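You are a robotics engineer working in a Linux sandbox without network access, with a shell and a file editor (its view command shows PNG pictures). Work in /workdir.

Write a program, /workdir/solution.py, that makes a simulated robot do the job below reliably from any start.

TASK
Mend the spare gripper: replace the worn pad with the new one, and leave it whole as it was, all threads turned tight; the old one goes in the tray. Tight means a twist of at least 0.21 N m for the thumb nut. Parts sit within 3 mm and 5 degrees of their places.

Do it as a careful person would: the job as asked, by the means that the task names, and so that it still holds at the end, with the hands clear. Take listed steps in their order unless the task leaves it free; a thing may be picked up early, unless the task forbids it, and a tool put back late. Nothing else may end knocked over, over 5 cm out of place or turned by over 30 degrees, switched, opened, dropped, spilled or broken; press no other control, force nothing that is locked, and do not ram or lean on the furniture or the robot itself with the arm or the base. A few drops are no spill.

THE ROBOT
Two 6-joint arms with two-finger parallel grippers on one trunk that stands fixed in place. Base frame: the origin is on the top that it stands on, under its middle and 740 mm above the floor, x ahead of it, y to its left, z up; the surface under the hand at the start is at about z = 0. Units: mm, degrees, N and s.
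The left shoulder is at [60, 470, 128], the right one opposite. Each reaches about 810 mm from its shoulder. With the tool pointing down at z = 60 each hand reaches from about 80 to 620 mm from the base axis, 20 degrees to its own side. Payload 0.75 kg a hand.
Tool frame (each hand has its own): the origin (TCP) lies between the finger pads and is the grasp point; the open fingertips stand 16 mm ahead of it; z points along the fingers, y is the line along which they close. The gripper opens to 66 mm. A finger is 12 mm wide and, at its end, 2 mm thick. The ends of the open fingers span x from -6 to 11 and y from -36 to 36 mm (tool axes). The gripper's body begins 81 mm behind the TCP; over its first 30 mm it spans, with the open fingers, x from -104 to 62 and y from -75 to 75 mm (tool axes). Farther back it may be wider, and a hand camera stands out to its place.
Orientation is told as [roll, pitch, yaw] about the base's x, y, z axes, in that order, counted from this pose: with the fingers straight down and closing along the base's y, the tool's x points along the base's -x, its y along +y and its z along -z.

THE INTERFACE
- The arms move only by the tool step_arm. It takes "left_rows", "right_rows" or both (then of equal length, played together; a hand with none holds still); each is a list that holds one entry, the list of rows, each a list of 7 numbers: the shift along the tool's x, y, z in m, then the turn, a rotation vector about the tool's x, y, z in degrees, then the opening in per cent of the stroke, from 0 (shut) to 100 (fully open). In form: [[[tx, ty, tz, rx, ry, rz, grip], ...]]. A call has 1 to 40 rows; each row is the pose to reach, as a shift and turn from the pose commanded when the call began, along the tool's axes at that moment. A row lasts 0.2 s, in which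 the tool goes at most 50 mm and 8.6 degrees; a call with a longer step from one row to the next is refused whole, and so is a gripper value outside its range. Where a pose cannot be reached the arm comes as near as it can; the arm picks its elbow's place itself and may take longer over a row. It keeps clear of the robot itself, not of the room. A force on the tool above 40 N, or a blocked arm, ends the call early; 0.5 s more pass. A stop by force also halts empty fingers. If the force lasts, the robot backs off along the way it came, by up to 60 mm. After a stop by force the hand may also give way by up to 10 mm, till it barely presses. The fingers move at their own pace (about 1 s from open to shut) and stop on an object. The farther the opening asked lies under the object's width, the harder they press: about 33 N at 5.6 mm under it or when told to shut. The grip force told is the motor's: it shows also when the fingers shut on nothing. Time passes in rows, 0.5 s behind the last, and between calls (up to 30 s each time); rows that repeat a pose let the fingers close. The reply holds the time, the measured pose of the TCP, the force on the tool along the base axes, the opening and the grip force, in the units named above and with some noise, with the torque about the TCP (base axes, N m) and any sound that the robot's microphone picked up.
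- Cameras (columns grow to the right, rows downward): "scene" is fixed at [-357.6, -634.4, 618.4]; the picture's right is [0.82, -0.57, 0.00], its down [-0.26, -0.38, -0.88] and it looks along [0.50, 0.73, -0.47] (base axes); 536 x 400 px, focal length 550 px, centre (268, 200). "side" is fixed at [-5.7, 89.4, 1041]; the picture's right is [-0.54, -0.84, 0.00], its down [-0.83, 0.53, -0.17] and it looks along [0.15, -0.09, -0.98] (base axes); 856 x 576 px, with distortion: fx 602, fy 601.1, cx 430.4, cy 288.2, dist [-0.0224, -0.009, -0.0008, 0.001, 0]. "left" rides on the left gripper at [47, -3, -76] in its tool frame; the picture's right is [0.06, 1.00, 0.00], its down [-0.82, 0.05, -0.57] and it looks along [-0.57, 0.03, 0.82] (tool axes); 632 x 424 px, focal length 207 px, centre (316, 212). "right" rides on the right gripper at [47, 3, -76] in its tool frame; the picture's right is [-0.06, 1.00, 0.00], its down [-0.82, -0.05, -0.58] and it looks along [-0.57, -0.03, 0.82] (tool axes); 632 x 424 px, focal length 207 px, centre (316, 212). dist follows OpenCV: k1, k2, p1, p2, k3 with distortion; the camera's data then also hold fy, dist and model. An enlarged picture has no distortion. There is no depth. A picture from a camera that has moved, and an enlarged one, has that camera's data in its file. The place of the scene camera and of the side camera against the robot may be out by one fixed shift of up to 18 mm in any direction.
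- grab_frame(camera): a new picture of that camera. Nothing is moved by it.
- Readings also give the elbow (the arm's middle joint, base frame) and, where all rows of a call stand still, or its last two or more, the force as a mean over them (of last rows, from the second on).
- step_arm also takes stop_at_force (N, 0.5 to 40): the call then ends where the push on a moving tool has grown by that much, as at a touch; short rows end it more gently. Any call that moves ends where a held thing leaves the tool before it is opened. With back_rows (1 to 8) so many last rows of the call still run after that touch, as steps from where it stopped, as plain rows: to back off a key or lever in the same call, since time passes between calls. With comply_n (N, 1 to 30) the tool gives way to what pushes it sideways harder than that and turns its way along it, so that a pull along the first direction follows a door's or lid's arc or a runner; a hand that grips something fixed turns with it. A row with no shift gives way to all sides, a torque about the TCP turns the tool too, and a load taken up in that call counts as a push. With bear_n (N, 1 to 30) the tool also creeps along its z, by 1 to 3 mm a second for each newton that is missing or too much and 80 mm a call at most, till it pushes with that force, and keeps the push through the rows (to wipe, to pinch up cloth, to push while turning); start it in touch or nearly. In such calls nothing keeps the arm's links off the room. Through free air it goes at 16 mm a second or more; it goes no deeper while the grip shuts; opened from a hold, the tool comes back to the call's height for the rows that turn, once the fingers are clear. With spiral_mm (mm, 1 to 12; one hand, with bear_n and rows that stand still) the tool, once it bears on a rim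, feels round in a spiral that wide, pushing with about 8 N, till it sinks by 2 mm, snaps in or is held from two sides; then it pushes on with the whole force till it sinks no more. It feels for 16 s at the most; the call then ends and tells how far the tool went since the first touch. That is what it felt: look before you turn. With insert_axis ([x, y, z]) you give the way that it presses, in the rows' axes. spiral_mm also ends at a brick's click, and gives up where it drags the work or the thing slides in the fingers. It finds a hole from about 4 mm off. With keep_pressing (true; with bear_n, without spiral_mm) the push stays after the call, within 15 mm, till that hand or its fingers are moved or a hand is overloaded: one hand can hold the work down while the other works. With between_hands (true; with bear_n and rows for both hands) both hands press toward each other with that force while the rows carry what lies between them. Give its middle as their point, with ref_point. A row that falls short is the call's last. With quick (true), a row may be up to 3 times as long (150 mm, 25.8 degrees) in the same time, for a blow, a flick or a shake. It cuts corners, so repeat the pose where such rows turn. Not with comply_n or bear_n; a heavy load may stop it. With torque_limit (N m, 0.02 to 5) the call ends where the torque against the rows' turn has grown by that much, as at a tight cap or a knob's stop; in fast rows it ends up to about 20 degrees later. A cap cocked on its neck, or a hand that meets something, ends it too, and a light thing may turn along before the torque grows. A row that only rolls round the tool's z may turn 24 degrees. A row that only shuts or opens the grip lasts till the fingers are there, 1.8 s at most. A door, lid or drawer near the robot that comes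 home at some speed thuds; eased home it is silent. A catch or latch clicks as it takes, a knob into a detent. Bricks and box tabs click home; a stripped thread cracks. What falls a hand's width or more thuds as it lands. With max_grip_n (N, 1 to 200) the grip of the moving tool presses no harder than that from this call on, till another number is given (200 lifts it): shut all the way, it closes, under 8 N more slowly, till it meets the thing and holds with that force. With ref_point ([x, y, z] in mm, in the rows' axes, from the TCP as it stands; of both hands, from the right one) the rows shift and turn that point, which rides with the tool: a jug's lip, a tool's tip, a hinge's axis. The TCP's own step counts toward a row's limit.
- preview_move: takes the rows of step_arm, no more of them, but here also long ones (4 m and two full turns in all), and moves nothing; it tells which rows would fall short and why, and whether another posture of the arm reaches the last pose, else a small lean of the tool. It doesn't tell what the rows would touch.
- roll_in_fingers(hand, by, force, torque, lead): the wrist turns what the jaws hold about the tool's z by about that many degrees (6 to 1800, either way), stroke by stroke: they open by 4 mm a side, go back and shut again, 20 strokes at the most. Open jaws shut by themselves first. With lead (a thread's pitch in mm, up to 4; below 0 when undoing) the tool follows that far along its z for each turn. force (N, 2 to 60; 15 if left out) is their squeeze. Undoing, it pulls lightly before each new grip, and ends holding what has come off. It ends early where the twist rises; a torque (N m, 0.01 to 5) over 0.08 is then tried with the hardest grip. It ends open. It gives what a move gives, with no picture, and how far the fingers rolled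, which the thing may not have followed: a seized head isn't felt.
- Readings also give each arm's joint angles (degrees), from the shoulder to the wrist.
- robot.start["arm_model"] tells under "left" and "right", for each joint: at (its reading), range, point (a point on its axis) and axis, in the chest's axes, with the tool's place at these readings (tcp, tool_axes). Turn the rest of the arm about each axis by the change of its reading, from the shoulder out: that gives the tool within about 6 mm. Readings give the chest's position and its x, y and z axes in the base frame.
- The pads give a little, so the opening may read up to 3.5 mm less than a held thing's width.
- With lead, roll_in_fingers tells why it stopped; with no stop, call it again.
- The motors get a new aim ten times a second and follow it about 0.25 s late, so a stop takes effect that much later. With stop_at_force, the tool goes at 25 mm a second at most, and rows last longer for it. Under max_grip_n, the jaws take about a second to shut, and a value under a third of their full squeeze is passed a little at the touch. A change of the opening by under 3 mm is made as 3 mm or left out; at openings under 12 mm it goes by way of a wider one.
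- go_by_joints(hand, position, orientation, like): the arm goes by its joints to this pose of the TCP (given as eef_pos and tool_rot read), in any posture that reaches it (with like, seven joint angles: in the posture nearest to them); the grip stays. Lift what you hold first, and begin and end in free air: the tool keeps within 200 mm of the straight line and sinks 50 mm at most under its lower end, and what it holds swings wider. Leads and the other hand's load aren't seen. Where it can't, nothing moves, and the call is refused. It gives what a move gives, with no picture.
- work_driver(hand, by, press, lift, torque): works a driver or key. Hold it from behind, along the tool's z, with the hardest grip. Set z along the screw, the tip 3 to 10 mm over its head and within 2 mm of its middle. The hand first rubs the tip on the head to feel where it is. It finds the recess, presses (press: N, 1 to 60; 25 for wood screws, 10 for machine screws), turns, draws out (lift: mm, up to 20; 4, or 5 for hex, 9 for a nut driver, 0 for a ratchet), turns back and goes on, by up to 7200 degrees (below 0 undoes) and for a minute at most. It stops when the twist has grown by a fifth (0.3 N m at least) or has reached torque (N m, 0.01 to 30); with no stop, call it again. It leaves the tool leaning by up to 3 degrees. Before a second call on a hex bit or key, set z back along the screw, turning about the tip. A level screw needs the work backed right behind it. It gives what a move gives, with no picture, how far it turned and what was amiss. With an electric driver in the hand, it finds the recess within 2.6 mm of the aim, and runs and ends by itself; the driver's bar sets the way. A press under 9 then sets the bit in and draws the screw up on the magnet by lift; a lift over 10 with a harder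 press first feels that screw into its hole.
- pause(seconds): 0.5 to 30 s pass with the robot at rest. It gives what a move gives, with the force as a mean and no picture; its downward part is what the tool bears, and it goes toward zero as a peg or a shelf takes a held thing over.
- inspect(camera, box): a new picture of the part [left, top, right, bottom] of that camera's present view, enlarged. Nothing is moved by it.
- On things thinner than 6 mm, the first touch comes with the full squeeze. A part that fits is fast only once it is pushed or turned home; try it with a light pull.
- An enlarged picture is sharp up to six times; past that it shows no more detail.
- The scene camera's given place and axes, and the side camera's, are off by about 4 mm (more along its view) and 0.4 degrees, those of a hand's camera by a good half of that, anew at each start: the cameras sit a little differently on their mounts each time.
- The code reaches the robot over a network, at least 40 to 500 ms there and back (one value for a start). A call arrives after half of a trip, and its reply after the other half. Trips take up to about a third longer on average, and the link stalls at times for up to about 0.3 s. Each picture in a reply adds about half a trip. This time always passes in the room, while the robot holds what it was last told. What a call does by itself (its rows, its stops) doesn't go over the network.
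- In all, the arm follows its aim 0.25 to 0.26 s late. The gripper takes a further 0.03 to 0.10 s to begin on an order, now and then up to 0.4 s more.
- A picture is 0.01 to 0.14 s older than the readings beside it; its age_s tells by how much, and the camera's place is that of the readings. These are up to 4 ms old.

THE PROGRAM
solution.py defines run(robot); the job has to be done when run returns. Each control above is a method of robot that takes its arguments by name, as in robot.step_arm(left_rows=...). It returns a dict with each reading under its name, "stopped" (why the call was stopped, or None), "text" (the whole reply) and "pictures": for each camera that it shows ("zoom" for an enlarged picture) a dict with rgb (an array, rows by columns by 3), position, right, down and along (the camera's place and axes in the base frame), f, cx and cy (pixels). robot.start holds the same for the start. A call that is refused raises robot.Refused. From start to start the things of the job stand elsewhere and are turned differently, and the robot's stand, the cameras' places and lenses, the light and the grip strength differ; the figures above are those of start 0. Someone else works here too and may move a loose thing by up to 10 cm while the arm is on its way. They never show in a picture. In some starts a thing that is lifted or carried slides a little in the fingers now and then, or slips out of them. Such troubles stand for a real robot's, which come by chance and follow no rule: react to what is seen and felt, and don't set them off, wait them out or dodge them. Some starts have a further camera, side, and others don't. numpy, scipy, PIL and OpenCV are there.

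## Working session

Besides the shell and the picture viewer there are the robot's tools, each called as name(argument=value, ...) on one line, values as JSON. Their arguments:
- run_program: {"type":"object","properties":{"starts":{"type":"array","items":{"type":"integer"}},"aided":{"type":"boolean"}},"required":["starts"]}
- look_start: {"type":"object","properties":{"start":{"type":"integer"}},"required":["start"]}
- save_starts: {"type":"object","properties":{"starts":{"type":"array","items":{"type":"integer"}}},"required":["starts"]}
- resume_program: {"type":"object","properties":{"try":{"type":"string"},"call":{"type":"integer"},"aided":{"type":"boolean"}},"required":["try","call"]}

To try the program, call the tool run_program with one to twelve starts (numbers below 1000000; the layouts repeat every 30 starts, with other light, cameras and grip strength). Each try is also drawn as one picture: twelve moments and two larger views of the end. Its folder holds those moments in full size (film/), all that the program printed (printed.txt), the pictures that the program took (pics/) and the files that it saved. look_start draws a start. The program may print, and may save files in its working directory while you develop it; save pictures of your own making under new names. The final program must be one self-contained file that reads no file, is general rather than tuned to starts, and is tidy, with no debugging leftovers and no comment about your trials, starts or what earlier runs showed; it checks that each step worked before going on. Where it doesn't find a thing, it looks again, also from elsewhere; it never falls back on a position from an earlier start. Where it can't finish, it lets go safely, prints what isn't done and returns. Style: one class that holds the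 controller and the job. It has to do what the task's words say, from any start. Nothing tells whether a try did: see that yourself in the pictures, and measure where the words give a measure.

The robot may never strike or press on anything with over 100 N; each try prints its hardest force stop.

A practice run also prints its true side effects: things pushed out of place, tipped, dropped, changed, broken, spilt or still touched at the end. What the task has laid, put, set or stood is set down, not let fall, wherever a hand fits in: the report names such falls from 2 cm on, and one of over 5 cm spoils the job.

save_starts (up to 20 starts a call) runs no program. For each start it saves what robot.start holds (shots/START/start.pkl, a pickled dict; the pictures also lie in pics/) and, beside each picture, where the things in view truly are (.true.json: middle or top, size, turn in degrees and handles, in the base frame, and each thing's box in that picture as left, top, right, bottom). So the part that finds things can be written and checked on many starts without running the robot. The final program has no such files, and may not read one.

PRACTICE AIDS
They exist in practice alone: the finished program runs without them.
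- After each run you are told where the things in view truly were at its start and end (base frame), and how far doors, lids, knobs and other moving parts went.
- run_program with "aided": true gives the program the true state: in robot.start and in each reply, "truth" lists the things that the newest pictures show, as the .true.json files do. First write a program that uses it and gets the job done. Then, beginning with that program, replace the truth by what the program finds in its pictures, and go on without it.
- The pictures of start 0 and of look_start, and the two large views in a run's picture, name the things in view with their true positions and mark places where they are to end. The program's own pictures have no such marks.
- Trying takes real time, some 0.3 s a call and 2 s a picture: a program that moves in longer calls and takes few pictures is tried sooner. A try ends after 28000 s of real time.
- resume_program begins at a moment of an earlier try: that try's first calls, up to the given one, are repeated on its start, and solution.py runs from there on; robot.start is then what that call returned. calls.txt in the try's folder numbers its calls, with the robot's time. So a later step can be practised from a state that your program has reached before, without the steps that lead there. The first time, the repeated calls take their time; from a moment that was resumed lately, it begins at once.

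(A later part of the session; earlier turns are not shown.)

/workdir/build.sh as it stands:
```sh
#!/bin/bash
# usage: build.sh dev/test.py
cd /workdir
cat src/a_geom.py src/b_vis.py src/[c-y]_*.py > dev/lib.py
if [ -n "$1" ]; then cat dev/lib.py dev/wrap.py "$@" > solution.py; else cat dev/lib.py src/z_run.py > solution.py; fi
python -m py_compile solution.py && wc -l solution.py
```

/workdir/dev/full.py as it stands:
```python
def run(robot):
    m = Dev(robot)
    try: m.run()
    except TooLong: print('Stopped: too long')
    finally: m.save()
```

```bash
cd /workdir; ./build.sh dev/full.py; sed -n 1,128p dev/wrap.py
```

```text
1994 solution.py


# ================================================================ development wrapper
import builtins, pickle, time
np.set_printoptions(precision=2, suppress=True, linewidth=170)
T0 = time.time()
_LOG = open('log.txt', 'w')
def log(*a): builtins.print(*a, file=_LOG, flush=True)
def print(*a): log(*a); str(a[0]).startswith('Trying') or builtins.print(*a)
class TooLong(Exception): pass
MAXCALLS = 900
class Dev(Mender):
    def __init__(self, robot):
        self.rec = []; self.npic = 0; self.ncall = 0
        super().__init__(robot)
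    def call(self, control, **arguments):
        r = super().call(control, **arguments)
        self.ncall += 1
        if self.ncall > MAXCALLS: log('FAILED too long'); raise TooLong
        self.rec.append((control, arguments, {k: v for k, v in r.items() if k != 'pictures'}))
        return r
    def show(self, hand, tag=''):
        r = self.now
        T = self.tool(hand)
        log(tag, 'c', self.ncall, 't', r['time'], 'tool', T[:3, 3], 'yaw %.1f' % yaw_of(T), 'lag', self.aim[hand] - self.angles(hand), 'F', r[hand + '_wrist_force'], r[hand + '_moment'], 'g', r[hand + '_opening'], r[hand + '_finger_force'], r['stopped'])
    def truth(self, name, pick=min):
        return pick([t for t in self.now['truth'] if t['name'] == name], key=lambda t: t['centre'][1])
    def checkpoint(self, name):
        d = {k: v for k, v in self.__dict__.items() if k not in ('robot', 'rec')}
        pickle.dump(d, open('cp_%s_%d.pkl' % (name, self.ncall), 'wb')); log('=== checkpoint', name, self.ncall, 't', self.now['time'], 'real %.0f' % (time.time() - T0))
    @classmethod
    def restore(cls, robot, path):
        m = cls.__new__(cls); m.__dict__.update(pickle.load(open(path, 'rb'))); m.robot = robot; m.rec = []; m.now.update(robot.start); m.__dict__.setdefault('visits', 0); return m
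    def settle(self, hand, goal, point=TIP, **kw):
        n = self.ncall; super().settle(hand, goal, point, **kw)
        log('  settle', self.ncall - n, gap(goal @ pose(point), self.tool(hand) @ pose(point)))
    def lower(self, hand, goal, force, *a, **kw):
        n = self.ncall; r = super().lower(hand, goal, force, *a, **kw)
        log('  lower', self.ncall - n, gap(goal, self.tool(hand)), 'F', self.now[hand + '_wrist_force'], self.now['stopped']); return r
    def sink(self, hand, floor, force):
        n = self.ncall; T = self.tool(hand); super().sink(hand, floor, force)
        log('  sink', self.ncall - n, gap(self.tool(hand) @ pose(TIP), T @ pose(TIP)), 'over floor %.1f' % (self.tool(hand)[2, 3] - floor), 'F', self.now[hand + '_wrist_force'])
    def sight(self, hand, name):
        ok = super().sight(hand, name); T = self.loose.get(name); log('  sight', hand, name, None if T is None else (T[:3, 3], 'yaw %.1f tilt %.1f' % (yaw_of(T), tilt_of(T))))
        if T is not None: self.tr(name, T)
        return ok
    def refine(self, views, name, guess, lean):
        s, T = super().refine(views, name, guess, lean); QUIET or log('  fit refine %.2f' % s); self.scores.append(round(s, 2)); return s, T
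    scores = []
    def locate(self, hand, name, place):
        self.scores = []; t = time.process_time(); ok = super().locate(hand, name, place); T = self.loose.get(name)
        log('  locate', name, place, None if T is None else (middle_of(name, T), 'yaw %.1f tilt %.1f' % (yaw_of(T), tilt_of(T))), len(self.scores) // 2, [float(s) for s in sorted(self.scores[1::2])[::-1][:4]], 'cpu %.0f' % (time.process_time() - t), 'fit', NF[0])
        self.tr(name, T if ok else pose(place)); return ok
    def make_out(self, name, views, masks, close):
        d = {k: v for k, v in self.__dict__.items() if k not in ('robot', 'rec', 'lens')}; d['now'] = {k: v for k, v in self.now.items() if k != 'pictures'}
        global QUIET; QUIET = True
        try: s, T = super().make_out(name, views, masks, close)
        finally: QUIET = False
        pickle.dump((d, name, views, masks, close, s, T), open('mo_%d.pkl' % self.ncall, 'wb'))
        fit(close, PARTS[name]['shape'], T, TABLE + self.obstacles(name), [1e-3] * 6, (0, 0, 0), 2); log('  make_out %.2f' % s)
        return s, T
    def note(self, name, views):
        r = super().note(name, views)
        if r: T = self.loose[name]; log('  note', name, T[:3, 3], 'yaw %.1f tilt %.1f' % (yaw_of(T), tilt_of(T)))
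        return r
    def next_move(self, name):
        t = time.process_time(); gr, h, g, p = r = super().next_move(name); log('  next_grip', name, h, gr.upper(), '%.0fs' % (time.process_time() - t), 'yaw %.0f tilt %.0f' % (yaw_of(g), 180 - tilt_of(g)), None if p is None else (p[:3, 3], 'tilt %.0f' % tilt_of(p))); return r
    def at_seat(self, view, rig, name):
        e = super().at_seat(view, rig, name); log('  at_seat', name, e); return e
    def turn_nut(self, hand, by, step, **kw):
        r = super().turn_nut(hand, by, step, **kw); log('  turn', by, 'rise %.2f' % self.rise, 'F', self.now[hand + '_wrist_force'], 'M', self.now[hand + '_moment'][2], 'g', self.now[hand + '_opening'], self.now[hand + '_finger_force']); return r
    def comes_free(self, hand):
        r = super().comes_free(hand); log('  free?', r, [x[2].get(hand + '_wrist_force') for x in self.rec[-2:]]); return r
    def step(self):
        self.nstep = getattr(self, 'nstep', 0) + 1
        self.checkpoint('s%02d' % self.nstep); log('STEP', self.on_rig, 'held', {h: n for h, (n, _) in self.held.items()}, 'loose', {n: T[:3, 3].round().tolist() for n, T in self.loose.items()}, 'binned', self.binned())
        try: return super().step()
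        except Trouble as e: log('TROUBLE', self.ncall, e); self.checkpoint('t%02d' % self.nstep); raise
    def sight_held(self, hand):
        ok = super().sight_held(hand); n, T = self.held[hand]
        log('  held', ok, n, apply(inv(T), TIP), 'tool z in part', T[2, :3], 'open', self.now[hand + '_opening']); self.tr(n, self.tool(hand) @ T); return ok
    def tr(self, n, T):
        if not self.now.get('truth'): return
        c = apply(T, {'nut': (0, 0, 9), 'keeper': (0, 6, 5), 'tray': (0, 0, 15)}.get(n, (0, -6.5, 26)))
        L = [t for t in self.now['truth'] if t['name'] == {'nut': 'thumb nut', 'keeper': 'pad keeper'}.get(n, n) and 'centre' in t]
        if L:
            t = min(L, key=lambda t: np.linalg.norm(t['centre'] - c))
            log('     truth', n, t['centre'], t['yaw'], t['tilt'], 'mine-true', c - t['centre'], 'yaw %.1f tilt %.1f' % ((yaw_of(T) - 90 - t['yaw'] + 180) % 360 - 180, tilt_of(T)))
    def gauge_joints(self, view, rig):
        super().gauge_joints(view, rig); log('  zero', view['hand'], self.zero[view['hand']], 'rig', self.rig[:2, 3], '%.2f' % yaw_of(self.rig))
    chaos = 0
    def carry(self, hand, name, T):
        super().carry(hand, name, T); self.left_to_go = None
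        if self.chaos and self.rng.random() < (0.7 if name == 'new pad' else 0.2 if 'worn pad' in self.on_rig else 0.45):
            self.left_to_go = self.rng.uniform(25, 110) if self.rng.random() < 0.85 else self.rng.uniform(110, 250)
    def send(self, hand, rows, aim, **kw):
        if self.chaos and hand in self.held and self.left_to_go is not None and 'bear_n' not in kw:
            P = np.vstack([np.zeros(3), np.array(rows)[:, :3] * 1000]); d = np.cumsum(np.linalg.norm(np.diff(P, axis=0), axis=1))
            if d[-1] > self.left_to_go:
                k = int(np.argmax(d > self.left_to_go)); self.chaos -= 1; self.left_to_go = None; name = self.held.pop(hand)[0]
                R = [list(map(float, r)) for r in rows] + [list(map(float, rows[-1]))] * 3; g = 100 * (self.now[hand + '_opening'] + 8) / 66
                self.call('step_arm', **{hand + '_rows': [[r + [0 if i < k else g] for i, r in enumerate(R[:k + 3][:40])]]})
                self.call('step_arm', **{hand + '_rows': [[[0, 0, 0, 0, 0, 0, 0]] * 2]})
                last = R[:k + 3][:40][-1]; T = self.forward(hand, self.aim[hand])[0] @ pose(np.multiply(last[:3], 1000), last[3:])
                self.aim[hand] = self.solve(hand, T, self.angles(hand)); self.active = hand
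                log('DROP', name, self.tool(hand)[:3, 3]); raise Trouble(f'the {name} has slipped (let fall)')
            self.left_to_go -= d[-1]
        r = super().send(hand, rows, aim, **kw)
        if r: log('  STOP', self.ncall, r, self.now[hand + '_wrist_force'])
        tail = self.now['text'].split('chest axes')[-1].split('\n', 1)[1:]
        if tail and tail[0].strip() and tail[0].strip() != r: log('  TEXT', self.ncall, tail[0].strip()[:300])
        return r
    def save(self):
        pickle.dump(self.rec, open('rec.pkl', 'wb'))


_rw = right_way
def right_way(views, name, T):
    r = _rw(views, name, T)
    if 'twin' in PARTS[name] and not QUIET:
        twin = T @ twist(np.r_[0, 0, 0, PARTS[name]["twin"]], np.array(PARTS[name]["middle"]))
        log('  holes', name, '%.2f %.2f' % tuple(sum(holes_shown(v, name, a) for v in views) for a in (T, twin)), 'tilt %.0f' % tilt_of(T), 'FLIP' if r is not T else '')
    return r
_fit = fit
NF = [0]; QUIET = False
def fit(views, solids, guess, others, spread, centre, reach, slack=0.0):
    T, share = _fit(views, solids, guess, others, spread, centre, reach, slack)
    if QUIET: return T, share
```

run_program(starts=[235,238,242,243], aided=true)

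```text
start 235: the program ran to its end; ended at 582 s after 334 calls; force stops 0; side effects: none; picture: runs/052_start235/film.png
truly, at the start (base frame, mm): finger pad middle [270.0, 24.0, 88.0], turned 90.0 degrees; pad keeper middle [270.0, 62.0, 93.0], turned 90.0 degrees; new pad middle [200.0, 182.0, 26.0], turned 144.0 degrees; pad keeper middle [270.0, -122.0, 93.0], turned -90.0 degrees; thumb nut middle [270.0, 68.0, 107.0], turned -90.0 degrees; thumb nut middle [270.0, -128.0, 107.0], turned -90.0 degrees; worn pad middle [270.0, -84.0, 88.0], turned -90.0 degrees; scrap tray top [190.0, -258.0, 4.0], turned -99.0 degrees; tray middle [190.0, -258.0, 15.0], turned -99.0 degrees; leaflet middle [553.0, -78.0, 133.0], turned -87.0 degrees
truly, at the end (base frame, mm): finger pad middle [270.0, 24.0, 88.0], turned 90.0 degrees; pad keeper middle [270.0, 62.0, 93.0], turned 90.0 degrees; new pad middle [270.0, -84.0, 88.0], turned -90.0 degrees; pad keeper middle [270.0, -122.0, 93.0], turned -90.0 degrees; thumb nut middle [270.0, 68.0, 107.0], turned -90.0 degrees; thumb nut middle [270.0, -128.0, 107.0], turned -131.0 degrees; worn pad middle [195.0, -259.0, 30.0], turned -8.0 degrees; scrap tray top [190.0, -258.0, 4.0], turned -99.0 degrees; tray middle [190.0, -258.0, 15.0], turned -99.0 degrees
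The new pad is in, the nut is tight (0.35 N m) and the worn pad is in the tray.

start 238: the program ran to its end; ended at 574 s after 326 calls; force stops 0; side effects: none; picture: runs/052_start238/film.png
truly, at the start (base frame, mm): finger pad middle [270.0, -26.0, 88.0], turned 90.0 degrees; pad keeper middle [270.0, 12.0, 93.0], turned 90.0 degrees; new pad middle [214.0, 157.0, 26.0], turned -88.0 degrees; pad keeper middle [270.0, -172.0, 93.0], turned -90.0 degrees; thumb nut middle [270.0, 18.0, 107.0], turned -90.0 degrees; thumb nut middle [270.0, -178.0, 107.0], turned -90.0 degrees; worn pad middle [270.0, -134.0, 88.0], turned -90.0 degrees; scrap tray top [240.0, -358.0, 4.0], turned -86.0 degrees; leaflet middle [453.0, -207.0, 133.0], turned -89.0 degrees; tray middle [240.0, -358.0, 15.0], turned -86.0 degrees
truly, at the end (base frame, mm): finger pad middle [270.0, -26.0, 88.0], turned 90.0 degrees; pad keeper middle [270.0, 12.0, 93.0], turned 90.0 degrees; new pad middle [270.0, -134.0, 88.0], turned -90.0 degrees; pad keeper middle [270.0, -172.0, 93.0], turned -90.0 degrees; thumb nut middle [270.0, 18.0, 107.0], turned -90.0 degrees; thumb nut middle [270.0, -178.0, 107.0], turned 168.0 degrees; worn pad middle [243.0, -356.0, 30.0], turned 4.0 degrees; scrap tray top [240.0, -358.0, 4.0], turned -86.0 degrees; tray middle [240.0, -358.0, 15.0], turned -86.0 degrees; leaflet middle [453.0, -207.0, 133.0], turned -89.0 degrees
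The new pad is in, the nut is tight (0.30 N m) and the worn pad is in the tray.

start 242: the program ran to its end; ended at 526 s after 306 calls; force stops 0; side effects: none; picture: runs/052_start242/film.png
truly, at the start (base frame, mm): finger pad middle [270.0, 124.0, 88.0], turned 90.0 degrees; pad keeper middle [270.0, 162.0, 93.0], turned 90.0 degrees; new pad middle [135.0, 52.0, 26.0], turned -46.0 degrees; pad keeper middle [270.0, -22.0, 93.0], turned -90.0 degrees; thumb nut middle [270.0, 168.0, 107.0], turned -90.0 degrees; thumb nut middle [270.0, -28.0, 107.0], turned -90.0 degrees; worn pad middle [270.0, 16.0, 88.0], turned -90.0 degrees; scrap tray top [151.0, -179.0, 4.0], turned -89.0 degrees; leaflet middle [469.0, -28.0, 133.0], turned -91.0 degrees; tray middle [151.0, -179.0, 15.0], turned -89.0 degrees
truly, at the end (base frame, mm): finger pad middle [270.0, 124.0, 88.0], turned 90.0 degrees; pad keeper middle [270.0, 162.0, 93.0], turned 90.0 degrees; new pad middle [270.0, 16.0, 88.0], turned -90.0 degrees; pad keeper middle [270.0, -22.0, 93.0], turned -90.0 degrees; thumb nut middle [270.0, 168.0, 107.0], turned -90.0 degrees; thumb nut middle [270.0, -28.0, 107.0], turned 119.0 degrees; worn pad middle [155.0, -177.0, 30.0], turned 2.0 degrees; scrap tray top [151.0, -179.0, 4.0], turned -89.0 degrees; tray middle [151.0, -179.0, 15.0], turned -89.0 degrees
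The new pad is in, the nut is tight (0.32 N m) and the worn pad is in the tray.

start 243: the program ran to its end; ended at 607 s after 310 calls; force stops 0; side effects: none; picture: runs/052_start243/film.png
truly, at the start (base frame, mm): finger pad middle [270.0, 24.0, 88.0], turned 90.0 degrees; pad keeper middle [270.0, 62.0, 93.0], turned 90.0 degrees; new pad middle [176.0, 156.0, 26.0], turned 47.0 degrees; pad keeper middle [270.0, -122.0, 93.0], turned -90.0 degrees; thumb nut middle [270.0, 68.0, 107.0], turned -90.0 degrees; thumb nut middle [270.0, -128.0, 107.0], turned -90.0 degrees; worn pad middle [270.0, -84.0, 88.0], turned -90.0 degrees; scrap tray top [237.0, -306.0, 4.0], turned -81.0 degrees; leaflet middle [470.0, -114.0, 133.0], turned -93.0 degrees; tray middle [237.0, -306.0, 15.0], turned -81.0 degrees
truly, at the end (base frame, mm): finger pad middle [270.0, 24.0, 88.0], turned 90.0 degrees; pad keeper middle [270.0, 62.0, 93.0], turned 90.0 degrees; new pad middle [270.0, -84.0, 88.0], turned -90.0 degrees; pad keeper middle [270.0, -122.0, 93.0], turned -90.0 degrees; thumb nut middle [270.0, 68.0, 107.0], turned -90.0 degrees; thumb nut middle [270.0, -128.0, 107.0], turned -61.0 degrees; worn pad middle [241.0, -303.0, 30.0], turned 8.0 degrees; scrap tray top [237.0, -306.0, 4.0], turned -81.0 degrees; tray middle [237.0, -306.0, 15.0], turned -81.0 degrees; leaflet middle [470.0, -114.0, 133.0], turned -93.0 degrees
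The new pad is in, the nut is tight (0.33 N m) and the worn pad is in the tray.
```

```bash
cd /workdir; for s in 235 238 242 243; do echo == $s; awk '/^STEP \[\] held \{.(left|right).: .new pad/{p=1} /^STEP \[.new pad/{p=0} p' runs/052_start$s/log.txt | grep -v "^  fit\|===" | cut -c1-190; done; for s in 235 238 242 243; do echo == $s; ls runs/051_start$s/pics | grep png | tr '\n' ' ' | sed 's/.png//g' | cut -d' ' -f28-70; done
```

```text
== 235
STEP [] held {'left': 'new pad'} loose {'nut': [100.0, -180.0, 0.0], 'keeper': [140.0, -126.0, 0.0], 'worn pad': [189.0, -256.0, 5.0], 'tray': [191.0, -256.0, 1.0]} binned True
  zero left [ 0.02  0.25 -0.14  0.11 -0.37 -2.61] rig [ 272.96 -127.1 ] -0.03
  held True new pad [-0.12 -1.65 32.01] tool z in part [-0.01 -0.26 -0.97] open 38.9
     truth new pad [271.0, -82.0, 114.0] -90.0 1 mine-true [2.9  0.65 0.2 ] yaw 0.1 tilt 1.0
  settle 8 [-0.01 -0.57  1.08 -0.08 -0.16 -0.19]
  sink 12 [-0.17 -0.52 -7.33  0.59  0.22 -0.05] over floor -0.4 F [-0.7, 4.6, -1.3]
  sink 15 [-0.14 -0.01 -4.12  0.3   0.11 -0.12] over floor 10.3 F [-0.3, 2.7, 8.1]
  lower 16 [-0.08  0.44 -0.34 -0.29 -0.07 -0.02] F [-0.3, 2.7, 8.1] None
  zero left [ 0.03  0.27 -0.21  0.07 -0.3  -2.56] rig [ 273.04 -126.98] -0.06
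  at_seat new pad True
== 238
STEP [] held {'left': 'new pad'} loose {'nut': [140.0, -240.0, 0.0], 'keeper': [74.0, -280.0, 0.0], 'worn pad': [235.0, -356.0, 0.0], 'tray': [238.0, -356.0, 1.0]} binned True
  zero left [-0.14 -0.71  1.    2.94 -3.29  3.46] rig [ 271.72 -180.45] -0.69
  held True new pad [ 0.16 -2.35 31.74] tool z in part [ 0.01 -0.48 -0.88] open 39.0
     truth new pad [268.0, -129.0, 115.0] -89.0 1 mine-true [ 2.57 -2.75  0.85] yaw -0.3 tilt 0.5
  settle 8 [-0.06  0.88  6.03 -0.82  0.06  0.13]
  sink 6 [ 0.23 -0.68 -3.08  0.2  -0.1   0.14] over floor -0.7 F [0.2, 0.4, 0.2]
  sink 11 [ 0.39 -0.11  0.11  0.01  0.09  0.05] over floor 10.7 F [-2.6, 9.1, 7.4]
  lower 12 [-0.58  0.98 -0.7  -0.47 -0.2  -0.12] F [-2.6, 9.1, 7.4] None
  zero left [-0.14 -0.62  0.84  2.91 -3.26  3.4 ] rig [ 272.22 -181.18] -0.77
  at_seat new pad True
== 242
STEP [] held {'right': 'new pad'} loose {'nut': [140.0, -60.0, 0.0], 'keeper': [286.0, -160.0, 0.0], 'worn pad': [154.0, -177.0, 4.0], 'tray': [156.0, -177.0, -0.0]} binned True
  zero right [ 0.13 -0.32 -0.35  1.88 -3.08 -1.53] rig [275.65 -22.92] 0.59
  held True new pad [-0.06 -0.05 30.75] tool z in part [-0.01 -0.01 -1.  ] open 39.1
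     truth new pad [269.0, 16.0, 129.0] -90.0 0 mine-true [5.2  5.   0.28] yaw 0.7 tilt 0.5
  settle 8 [ 0.42 -0.76  1.65  0.19 -0.28  0.01]
  sink 8 [ 0.68 -0.98 -8.6  -1.2   0.21 -0.01] over floor -2.4 F [-2.0, -4.7, -1.7]
  sink 6 [ 0.41 -0.03 -0.02 -0.1  -0.    0.01] over floor 10.1 F [-0.2, 0.6, 8.8]
  lower 7 [-0.9   1.03 -0.12  0.39 -0.08 -0.01] F [-0.2, 0.6, 8.8] None
  zero right [ 0.15 -0.28 -0.43  1.87 -3.05 -1.46] rig [275.64 -22.65] 0.57
  at_seat new pad True
== 243
STEP [] held {'left': 'new pad'} loose {'nut': [140.0, -200.0, 0.0], 'keeper': [74.0, -240.0, 0.0], 'worn pad': [234.0, -306.0, 4.0], 'tray': [235.0, -306.0, 0.0]} binned True
  zero left [-0.83 -0.16 -0.02  2.77 -0.49 -1.51] rig [ 271.13 -130.12] -0.22
  held True new pad [ 0.09 -1.73 31.87] tool z in part [ 0.   -0.24 -0.97] open 39.0
     truth new pad [274.0, -82.0, 114.0] -90.0 1 mine-true [ 1.14 -2.93  0.27] yaw 0.1 tilt 0.2
  settle 6 [ 0.25 -0.07 -1.36 -0.18 -0.18  0.32]
  sink 12 [ 0.26 -0.31 -9.55  0.5   0.4   0.15] over floor -0.1 F [-0.1, -0.6, 0.8]
  sink 9 [ 0.29 -0.1  -0.09 -0.    0.1   0.07] over floor 10.1 F [-1.6, 4.0, 7.7]
  lower 10 [-0.21  0.25 -0.06 -0.07 -0.27  0.24] F [-1.6, 4.0, 7.7] None
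  zero left [-0.83 -0.15 -0.03  2.78 -0.47 -1.49] rig [ 271.1  -130.12] -0.21
  at_seat new pad True
== 235
146_zoom 148_right 149_zoom 151_zoom 162_right 163_zoom 164_right 169_left 170_zoom 182_zoom 185_left 186_zoom 187_zoom 217_left 218_zoom 219_zoom 250_left 251_zoom 254_right 255_zoom 264_zoom 266_right 267_zoom 268_zoom 302_right 303_zoom 306_right 307_zoom 313_zoom 317_right 318_zoom 319_zoom 339_right 340_zoom 389_right 390_zoom 392_right 393_zoom 394_right 
== 238
134_zoom 137_right 138_zoom 140_zoom 151_right 152_zoom 153_right 156_left 157_zoom 169_zoom 171_left 172_zoom 173_zoom 208_left 209_zoom 210_zoom 223_left 224_zoom 225_zoom 263_left 264_zoom 265_zoom 273_left 274_zoom 275_zoom 322_left 323_zoom 326_right 327_zoom 338_zoom 340_right 341_zoom 342_zoom 362_right 363_zoom 366_right 367_zoom 376_zoom 381_right 382_zoom 383_zoom 404_right 405_zoom
== 242
143_zoom 145_right 146_zoom 149_zoom 158_right 159_zoom 160_right 162_right 163_zoom 170_zoom 172_zoom 174_right 175_zoom 176_zoom 209_right 210_zoom 211_zoom 250_right 251_zoom 254_right 255_zoom 261_zoom 264_right 265_zoom 266_zoom 308_right 309_zoom 311_right 312_zoom 323_zoom 327_right 328_zoom 329_zoom 357_right 358_zoom 410_right 411_zoom 413_right 414_zoom 415_right 
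== 243
145_zoom 147_right 148_zoom 151_zoom 161_right 162_zoom 163_right 167_left 168_zoom 177_zoom 181_left 182_zoom 183_zoom 218_left 219_zoom 220_zoom 231_left 232_zoom 233_zoom 288_left 289_zoom 291_left 293_left 294_zoom 297_left 298_zoom 301_left 302_zoom 306_right 307_zoom 315_zoom 317_right 318_zoom 319_zoom 341_right 342_zoom 346_right 347_zoom 355_zoom 361_right 362_zoom 363_zoom 385_right
```

```bash
cd /workdir && ./build.sh && md5sum solution.py dev/final_v4.py && wc -l solution.py src/*.py && ls runs | tail -5
```

```text
1852 solution.py
bc86201db3e849ab963af7eb8fd471fa  solution.py
bc86201db3e849ab963af7eb8fd471fa  dev/final_v4.py
  1852 solution.py
   287 src/a_geom.py
   254 src/b_vis.py
   235 src/c_arm.py
   260 src/d_see.py
   301 src/e_plan.py
   511 src/f_job.py
     4 src/z_run.py
  3704 total
051_start245
052_start235
052_start238
052_start242
052_start243
```

```bash
cd /workdir && cat src/f_job.py
```

```text
    # ------------------------------------------------------------ handling

    def grip(self, hand, name, T, hold):
        """Line the fingers up just clear of the part that was seen at T, then go down and grip it."""
        goal = T @ hold
        self.opening[hand] = self.widest(name, goal, *finger_gap(name, hold) + np.array([16, 12, 8]))
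        back = (inv(goal) @ self.tool(hand))[2, 3] + 2
        clear = max(apply(inv(hold), points_on(PARTS[name]["shape"]))[:, 2].min() - TIP[2] - 9, back + 3)
        self.move(hand, goal @ pose((0, 0, back)), 10)
        for stop, side, height in ((goal @ pose((0, 0, clear)), 1.5, 4), (goal, 0.9, 1.2)):
            if not self.follow(hand, self.way_to(hand, stop, 5), stop_at_force=15)[0]:
                self.settle(hand, stop, side=side, height=height)
            elif np.linalg.norm(gap(goal, self.tool(hand))[:3]) > 3:
                raise Trouble(f"the fingers met something on their way to the {name}")
        self.close_on(hand, name, finger_gap(name, hold))
        self.carry(hand, name, T)

    def pick_up(self, hand):
        """Lift the gripped part clear of where it was; it may slide in the fingers on the way."""
        (name, in_hand), start = self.held[hand], self.tool(hand)
        for _ in range(3):
            short = 40 + (start @ in_hand - self.tool(hand) @ self.held[hand][1])[2, 3]
            if short > 7 and self.follow(hand, self.way_up(hand, short), stop_at_force=25)[0]:
                self.set_fingers(hand, 0)
                self.follow(hand, self.way_to(hand, start, 5), stop_at_force=15)
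                self.release(hand)
                raise Trouble(f"the {name} is stuck")
            if short <= 7 or not self.sight_held(hand):
                return

    def close_on(self, hand, name, width):
        if not width - 4.5 < self.set_fingers(hand, 0) < width + 2:
            raise Trouble(f"the fingers did not close on the {name}")

    def carry(self, hand, name, T):
        """Count the part that was gripped at T as held; the fingers have centred it and set it square."""
        in_hand = inv(self.tool(hand)) @ T
        across, grip = in_hand[1, :3], apply(in_hand, PARTS[name]["grip"])
        across = across * ((1, 1, 0) if name == "nut" else np.abs(across) > 0.7)
        turn = np.degrees(np.cross(in_hand[:3, :3] @ across, (0, 1, 0)))
        in_hand = twist(np.r_[0, -grip[1], 0, turn], grip) @ in_hand
        self.held[hand], self.sure, self.balked = (name, in_hand), True, False
        self.loose.pop(name, None)
        self.on_rig = [other for other in self.on_rig if other != name]

    def way_up(self, hand, height):
        """The path straight up, or back along the fingers where the robot's own body is in the way."""
        T, row = self.tool(hand), [float(-height / 1000 * k) for k in self.down(hand)] + [0, 0, 0, 100]
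        if tilt_of(T) < 170 and "body" in self.call("preview_move", **{hand + "_rows": [[row]]})["text"]:
            return self.way_to(hand, T @ pose((0, 0, -height)), 6)
        over = self.aloft(hand, T, T[2, 3] + height)
        return self.way_to(hand, raised(T, height) if over is None else over, 6)

    def lift(self, hand, height):
        self.run_free(hand, self.way_up(hand, height))

    def release(self, hand):
        name, in_hand = self.held.pop(hand)
        self.set_fingers(hand, finger_gap(name, inv(in_hand)) + 14)

    def hover(self, hand, T, height):
        """Carry the held part to above a pose."""
        goal = T @ inv(self.held[hand][1])
        over = self.aloft(hand, goal, goal[2, 3] + height)
        self.travel(hand, raised(goal, height) if over is None else over)

    def set_down(self, hand, T):
        """From above it, set the held part down at a pose."""
        name, sure = self.held[hand][0], self.sight_held(hand)
        goal, opening = T @ inv(self.held[hand][1]), self.now[hand + "_opening"]
        room = clearance(apply(goal, hand_points(opening)), self.obstacles())
        if room < -2 or not clears_table(raised(goal, 5), opening):
            raise Trouble(f"the {name} has slid in the fingers")
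        self.move(hand, raised(goal, 12 if sure else 35), 12)
        self.lower(hand, goal, 3.5)
        early = self.tool(hand)[2, 3] > goal[2, 3] + 8
        if sure and early and not self.balked:      # if it touches early again, it sits otherwise than it looks
            self.balked = True
            self.free &= np.linalg.norm((GROUND - middle_of(name, T))[:, :2], axis=1) > 25
            raise Trouble(f"something is in the way of the {name}")
        if sure and not early and (tilt_of(T) < 1 or name == "worn pad"):
            self.loose[name] = T
        self.release(hand)
        self.lift(hand, 50)

    def park(self, hand, T=None):
        """Set the held part down on the table, at T if that is still bare."""
        name, in_hand = self.held[hand]
        as_held = (self.tool(hand) @ in_hand)[:3, :3]
        for _ in range(3):
            for _, rest, turn in self.stances(name, inv(in_hand))[:6] + [(0, as_held, as_held)]:
                T = self.placing(hand, name, inv(in_hand), rest, turn) if T is None else T
            if T is None:
                break
            self.hover(hand, T, 65)
            self.review(self.with_load(self.look(hand)))
            if clearance(apply(T @ inv(in_hand), self.bulk(hand)), self.obstacles()) > 3:
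                return self.set_down(hand, T)
            T = None
        raise Trouble(f"there is no room on the table for the {name}")

    def fetch(self, name):
        """Go to a loose part and, if it is still there, pick it up or bring it into a better position for that."""
        if name == "nut" and self.on_stud(self.loose[name]):
            self.rise = np.clip(self.loose.pop(name)[2, 3] - PARTS[name]["seat"][2], 0, THREAD)
            self.on_rig.append(name)
            return self.undo_nut(self.main)
        known, (how, hand, hold, place) = self.loose[name], self.next_move(name)
        planned, stand = known @ hold, known @ hold @ pose((0, 0, -STANDOFF))
        self.opening[hand] = self.widest(name, stand, STROKE, 56, 46, 36, 24)
        with self.attempt(hand, planned):
            self.travel(hand, stand)
        self.visits += 1
        if not self.sight(hand, name):
            if self.visits < 3:
                return
            self.loose[name] = known    # it keeps being found here, but shows badly from this side
        T, chosen = self.loose[name], hand
        if how != "grip" and np.linalg.norm(gap(T, known)) < 8:
            place = T @ inv(known) @ place
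        else:
            how, chosen, hold, place = self.next_move(name)
        if chosen != hand or self.off_stand(hand, T @ hold) > 25:
            if self.visits > 3:
                self.vain.append((hand, planned))
            return
        self.visits = 0
        if how != "grip":
            return self.slide(hand, name, how, T @ hold, place @ hold)
        with self.attempt(hand, T @ hold):
            self.grip(hand, name, T, hold)
        self.pick_up(hand)
        if place is not None:
            self.park(hand, place)

    def slide(self, hand, name, how, start, end):
        """Push a part along with the shut fingers, or press them on it and drag it."""
        del self.loose[name]
        self.vain.append((hand, start))
        self.set_fingers(hand, 0)
        self.move(hand, start @ pose((0, 0, -15)), 8)
        self.follow(hand, self.way_to(hand, raised(start, 2 * (how == "drag")), 4), stop_at_force=15)
        if self.tool(hand)[2, 3] > start[2, 3] + 8:
            raise Trouble(f"the fingers met something on their way to the {name}")
        if how == "drag":
            self.sink(hand, start[2, 3] - 10, 4)
            end = at_height(end, self.tool(hand)[2, 3])
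            self.follow(hand, self.way_to(hand, end, 5), bear_n=5, insert_axis=self.down(hand))
        else:
            self.follow(hand, self.way_to(hand, end, 5), stop_at_force=20)
        self.lift(hand, 45)

    def on_stud(self, T):
        x, y, z = apply(inv(self.rig) @ T, (0, 0, 0)) - PARTS["nut"]["seat"]
        return np.hypot(x, y) < 4 and abs(z) < THREAD + 4 and tilt_of(T) < 10 and "keeper" in self.on_rig

    def search(self, name):
        """Look for a thing, first round the hand that moved last, then over the spare gripper and the whole table."""
        here, jaw, tried = self.tool(self.active)[:3, 3], apply(self.rig, JAW_MIDDLE), []
        near = [(hand, place + (0, -40 * side, 0), 90 * side, 230) for side in (1, -1)
                for hand, place in ((self.active, here), (self.main, jaw))]
        far = [(hand, T[:3, 3], yaw_of(T), T[2, 3])
               for pair in zip(*OUTLOOKS.values()) for hand, T in zip(HANDS, pair)]
        for hand, *outlook in near + far:
            if hand not in self.held:
                self.opening[hand] = STROKE
            if not self.go_to(hand, self.over(hand, *outlook)):
                continue
            view = self.with_load(self.look(hand))
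            if name == "tray" and self.note(name, [view]):
                return
            for place, _ in self.traces(view, name, 0.5) if name != "tray" else ():
                if all(np.linalg.norm(place - other) > 35 for other in tried):
                    tried.append(place)
                    if self.locate(hand, name, place):
                        return
        raise Trouble(f"the {name} was not found")

    def go_to(self, hand, goal):
        """Bring the hand to a pose, if there is one and a way to it; tells whether that worked."""
        path = None if goal is None else self.route(hand, goal)
        return path is not None and not (len(path) > 1 and self.follow(hand, path)[0])

    def go_home(self, hand):
        self.travel(hand, OUTLOOKS[hand][0])

    def visit_rig(self, hand, place):
        """Bring the tool to a pose in the spare gripper's frame; returns that frame as seen now, and the view."""
        self.travel(hand, self.rig @ place)
        rig, views = self.sight_rig(hand)
        self.gauge_joints(views[-1], rig)
        view = self.posed(views[-1])
        return view["tool"] @ inv(views[-1]["tool"]) @ rig, view

    # ------------------------------------------------------------ the nut

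    def wind(self, hand, angle):
        """Roll the wrist to an angle from the middle of its range."""
        self.roll(hand, angle - self.aim[hand][5] * self.roll_sign(hand))

    def nut_pose(self, rig):
        return raised(rig @ pose(PARTS["nut"]["seat"]), self.rise)

    def reach_nut(self, hand):
        """Put the open fingers round the nut on its stud; returns the spare gripper's frame."""
        hold = self.nut_pose(np.eye(4)) @ grasp("nut")
        self.opening[hand] = 44
        rig, _ = self.visit_rig(hand, raised(hold, 25))
        self.settle(hand, raised(rig @ hold, 22), side=2, height=4, lean=1.5)
        self.move(hand, rig @ hold, 5)
        return rig

    def grip_nut(self, hand, rig, angle):
        """Grip the nut on its stud afresh, with the wrist at an angle."""
        self.set_fingers(hand, 42)
        self.wind(hand, angle)
        self.settle(hand, self.nut_pose(rig) @ grasp("nut", yaw_of(inv(rig) @ self.tool(hand))), side=1.5)
        self.close_on(hand, "nut", 30)

    def turn_nut(self, hand, by, step, **options):
        """Turn the gripped nut, clockwise for more than 0; returns why the turn was stopped, or None."""
        before = self.angles(hand)[5]
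        stopped = self.roll(hand, by, step, **options)
        turns = (self.angles(hand)[5] - before) * self.roll_sign(hand) / 360
        self.rise = min(self.rise - turns * PITCH, THREAD)
        return stopped

    def comes_free(self, hand):
        """Pull lightly on what is gripped, and tell whether it follows."""
        aim, T = self.aim[hand], self.tool(hand)
        self.follow(hand, self.way_to(hand, raised(T, 4), 4))
        if self.bearing(hand) > -5 and self.tool(hand)[2, 3] > T[2, 3] + 1:
            return True
        self.play(hand, [aim])
        return False

    def undo_nut(self, hand):
        self.visit_rig(hand, downward((-20, 20, 200), 50))
        rig = self.reach_nut(hand)
        for _ in range(14):
            self.grip_nut(hand, rig, SWEEP / 2)
            in_hand = inv(self.tool(hand)) @ self.nut_pose(rig)
            self.turn_nut(hand, -SWEEP, 24)
            if self.rise > THREAD - 2 and self.comes_free(hand):
                self.carry(hand, "nut", self.tool(hand) @ in_hand)
                return self.lift(hand, 30)
        raise Trouble("the nut does not come off")

    def start_nut(self, hand):
        """Set the held nut on the stud, and turn it until the thread holds it."""
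        self.travel(hand, self.rig @ downward((0, 0, 150), 90))
        self.wind(hand, -SWEEP / 2)
        in_hand = self.held[hand][1]
        self.held[hand] = "nut", in_hand @ level((0, 0, 0), -yaw_of(inv(self.rig) @ self.tool(hand) @ in_hand))
        goal = self.line_up(hand)
        self.sink(hand, goal[2, 3] + THREAD - 4, 6)
        if self.tool(hand)[2, 3] < goal[2, 3] + THREAD - 4:
            raise Trouble("the nut has missed the stud")
        self.rise = THREAD
        if self.turn_nut(hand, SWEEP, 12, torque_limit=0.15) or self.comes_free(hand):
            self.wind(hand, -SWEEP / 2)
            raise Trouble("the nut has not taken the thread")
        self.release(hand)
        self.on_rig.append("nut")
        self.lift(hand, 25)

    def tighten_nut(self, hand):
        rig, drags, jams = self.reach_nut(hand), [], 0
        for _ in range(12):
            self.grip_nut(hand, rig, -SWEEP / 2)
            if not self.turn_nut(hand, SWEEP, 12, torque_limit=0.12):
                drags.append(self.now[hand + "_moment"][2])
            elif self.rise > 2.5:
                jams += 1
            elif (torque := self.twist_home(hand, rig, np.clip(np.median(drags or [0]), 0.08, 0.2))) > TIGHT:
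                self.set_fingers(hand, 44)
                self.lift(hand, 30)
                self.rise = 0.0
                self.check_seat(hand, "nut")
                self.torque = torque
                return
            self.rise = max(self.rise, 0)
            if jams > 2:
                break
        self.on_rig.remove("nut")
        raise Trouble("the nut does not run down and get tight")

    def twist_home(self, hand, rig, drag):
        """Turn the nut on in small steps; returns the twist that it has taken, less the wrist's own drag."""
        self.grip_nut(hand, rig, -SWEEP / 4)
        twists = [-drag]
        for _ in range(16):
            self.turn_nut(hand, 2.5, 2.5)
            twists.append(self.now[hand + "_moment"][2] - drag)
            if np.mean(twists[-2:]) > FIRM:
                return np.mean(twists[-2:])
        return np.median(twists[-5:])

    # ------------------------------------------------------------ the other steps

    def survey(self):
        """Look the table over, and gauge the cameras and arms on the way."""
        views = []
        for hand in HANDS:
            self.go_home(hand)
            self.gain[hand] *= white_balance(self.look(hand))
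        for hand in ("right", "left"):
            for k, outlook in enumerate(OUTLOOKS[hand]):
                sighted = any(sighting[0] == hand for sighting in self.sightings)
                if k > 2 and sighted and hand in self.gauged:
                    break
                self.travel(hand, outlook)
                if hand not in self.gauged:
                    self.gauge_camera(hand)
                views.append(self.look(hand))
                rig = self.find_rig(views[-1]) if hand in self.gauged else None
                if rig is not None:
                    self.gauge_joints(views[-1], rig)
        if len({sighting[0] for sighting in self.sightings}) < 2:
            raise Trouble("the spare gripper was not found")
        self.main = self.nearest(self.rig[:3, 3])
        views = [self.posed(view) for view in views]
        self.free = np.any([on_ground(view, colour_mask(view, "table"), GROUND) for view in views], axis=0)
        self.leaflet = self.find_leaflet(views)
        for name in ("tray", "new pad"):
            self.note(name, views)

    def take_off(self, name):
        """Lift the keeper or a pad off the jaw."""
        seat = pose(PARTS[name]["seat"])
        grips = [(hand, hold) for hand, hold in self.grips(name, self.rig @ seat, 0.5) if abs(hold[0, 1]) > 0.9]
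        if not grips:
            raise Trouble(f"the {name} is out of reach")
        hand, hold = min(grips, key=lambda grip: (not self.suits(grip[0], name, grip[1]), grip[0] != self.main))
        self.opening[hand] = finger_gap(name, hold) + 16
        rig, _ = self.visit_rig(hand, seat @ hold @ pose((0, 0, -37)))
        self.grip(hand, name, rig @ seat, hold)
        self.pick_up(hand)

    def sight_tray(self, hand):
        """Look at the tray from above."""
        for y, yaw, height in ((-5, 90, 190), (10, 90, 240), (5, -90, 190), (-5, 90, 190)):
            if "tray" not in self.loose:
                self.search("tray")
            before = self.loose["tray"][:3, 3]
            if self.go_to(hand, self.over(hand, before + (0, y, 0), yaw, height)) and self.sight(hand, "tray"):
                if np.linalg.norm(self.loose["tray"][:3, 3] - before) < 45:
                    return
        raise Trouble("the tray is not to be seen")

    def discard(self, hand):
        """Set the held worn pad down in the tray."""
        T = None
        if "tray" not in self.loose or self.suits(hand, "worn pad", inv(self.held[hand][1])):
            self.sight_tray(hand)
            T = self.tray_place(hand, inv(self.held[hand][1]))
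        if T is None:
            return self.park(hand)
        self.hover(hand, T, 60)
        self.set_down(hand, T)
        self.check_tray(hand)

    def in_tray(self, place):
        return "tray" in self.loose and (np.abs(apply(inv(self.loose["tray"]), place)) < (56, 46, 45)).all()

    def binned(self):
        return "worn pad" in self.loose and self.in_tray(middle_of("worn pad", self.loose["worn pad"]))

    def check_tray(self, hand):
        """Look whether the worn pad is in the tray."""
        self.opening[hand] = STROKE
        self.sight_tray(hand)
        if not any(self.in_tray(place) for place, _ in self.traces(self.look(hand), "worn pad", 0.5)):
            self.loose.pop("worn pad", None)
            raise Trouble("the worn pad does not show in the tray")

    def line_up(self, hand):
        """Bring the held part just above its place on the jaw; returns the tool's pose with the part at its seat."""
        name, in_hand = self.held[hand]
        part, seat = PARTS[name], pose(PARTS[name]["seat"])
        rig, _ = self.visit_rig(hand, raised(seat, part["entry"] + 12) @ inv(in_hand))
        if not self.sight_held(hand) or not self.suits(hand, name, inv(self.held[hand][1])):
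            raise Trouble(f"the {name} has slid in the fingers")
        in_hand = self.held[hand][1]
        goal = rig @ seat @ inv(in_hand)
        self.move(hand, raised(goal, part["entry"] + 4), 4)
        self.settle(hand, raised(goal, part["entry"] + 4), apply(in_hand, part["nose"]), side=0.45, height=2)
        return goal

    def put_on(self, hand):
        """Slide the held pad or keeper down to its seat."""
        name = self.held[hand][0]
        goal = self.line_up(hand)
        inside = goal[2, 3] + PARTS[name]["entry"] - 4
        self.sink(hand, inside, 8)
        caught = self.tool(hand)[2, 3] > inside + 1
        if caught:
            self.send(hand, np.zeros((5, 6)), self.aim[hand], bear_n=8, spiral_mm=3, insert_axis=self.down(hand))
        if self.tool(hand)[2, 3] < inside + 2:
            self.lower(hand, goal, 7)
        if self.tool(hand)[2, 3] > goal[2, 3] + 5:
            raise Trouble(f"the {name} does not go down to its seat")
        self.release(hand)
        if caught:      # only the free arm shows where the spiral has left its aim
            self.take_up(hand)
        self.on_rig.append(name)
        self.lift(hand, 40)
        self.check_seat(hand, name)

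    def check_seat(self, hand, name):
        """Look whether the part that was put on last is at its seat; if not, it has to be found anew."""
        for hand, place in ((hand, inv(self.rig) @ self.tool(hand)), (self.main, downward((10, 30, 160), 90))):
            with suppress(Trouble):
                rig, view = self.visit_rig(hand, place)
                if self.at_seat(view, rig, name):
                    return
        self.on_rig.remove(name)
        raise Trouble(f"the {name} is not at its seat")

    # ------------------------------------------------------------ the job

    def step(self):
        """Do what the state of the work asks for next; returns whether the job is done."""
        stripped = "worn pad" not in self.on_rig
        missing = [name for name in ("new pad", "keeper", "nut") if name not in self.on_rig]
        lost = [name for name in reversed(PARTS) if name not in self.on_rig and name not in self.loose]
        in_way = [name for name, T in self.loose.items() if middle_of(name, T)[2] > 50
                  or name not in ("tray", "worn pad") and self.in_tray(middle_of(name, T))]
        if self.free is None:
            self.survey()
        elif self.held:
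            (hand, (name, in_hand)), = self.held.items()
            if name == "worn pad":
                self.discard(hand)
            elif not (stripped and name == missing[0] and self.sure and self.suits(hand, name, inv(in_hand))):
                self.park(hand)
            elif name == "nut":
                self.start_nut(hand)
            else:
                self.put_on(hand)
        elif lost:
            self.search(lost[0])
        elif in_way:
            self.fetch(max(in_way, key=lambda name: middle_of(name, self.loose[name])[2]))
        elif not stripped:
            self.undo_nut(self.main) if "nut" in self.on_rig else self.take_off(self.on_rig[-1])
        elif not self.binned():
            self.fetch("worn pad")
        elif missing:
            self.fetch(missing[0])
        elif self.torque < TIGHT:
            self.tighten_nut(self.main)
        else:
            self.check_tray(self.nearest(self.loose["tray"][:3, 3]))
            return True
        return False

    def recover(self):
        """After a step has failed: find out whether the hand still holds its part, and get it clear."""
        hand = self.active
        if hand in self.held:
            self.set_fingers(hand, 0)
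        elif self.opening[hand] < STROKE:
            self.set_fingers(hand, min(max(self.now[hand + "_opening"] + 12, self.opening[hand]), STROKE))
        if self.tool(hand)[2, 3] < 180:
            self.lift(hand, 45)

    def work(self):
        troubles, upset = [], False
        for _ in range(150):
            try:
                if upset:
                    upset = False
                    self.recover()
                if self.step():
                    return
            except Trouble as trouble:
                troubles, upset = troubles + [str(trouble)], True
                if len(troubles) > 30 or troubles[-8:].count(troubles[-1]) == 8 and "slipped" not in troubles[-1]:
                    raise
                print(f"Trying again: {trouble}.")
        raise Trouble("too many steps were needed")

    def let_go(self, hand):
        """Set down what the hand still holds: on a bare spot, or else on whatever is under it."""
        with suppress(Trouble):
            self.recover()
            if hand in self.held:
                self.park(hand)
        if hand in self.held:
            self.lower(hand, at_height(self.tool(hand), 20), 3.5)
            self.release(hand)
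            self.lift(hand, 50)

    def undone(self):
        return (["the worn pad is not in the tray"] * (not self.binned())
                + [f"the {name} is not on the jaw" for name in ("new pad", "keeper", "nut") if name not in self.on_rig]
                + ["the nut has not been tightened"] * (self.torque < TIGHT))

    def run(self):
        try:
            self.work()
            print(f"The new pad is in, the nut is tight ({self.torque:.2f} N m) and the worn pad is in the tray.")
        except Trouble as trouble:
            with suppress(Trouble):
                self.let_go(next(iter(self.held), self.active))
            print(f"Stopped, because {trouble}. Not done: {'; '.join(self.undone()) or 'the last check'}.")
        for hand in HANDS:
            with suppress(Trouble):
                self.go_home(hand)
```

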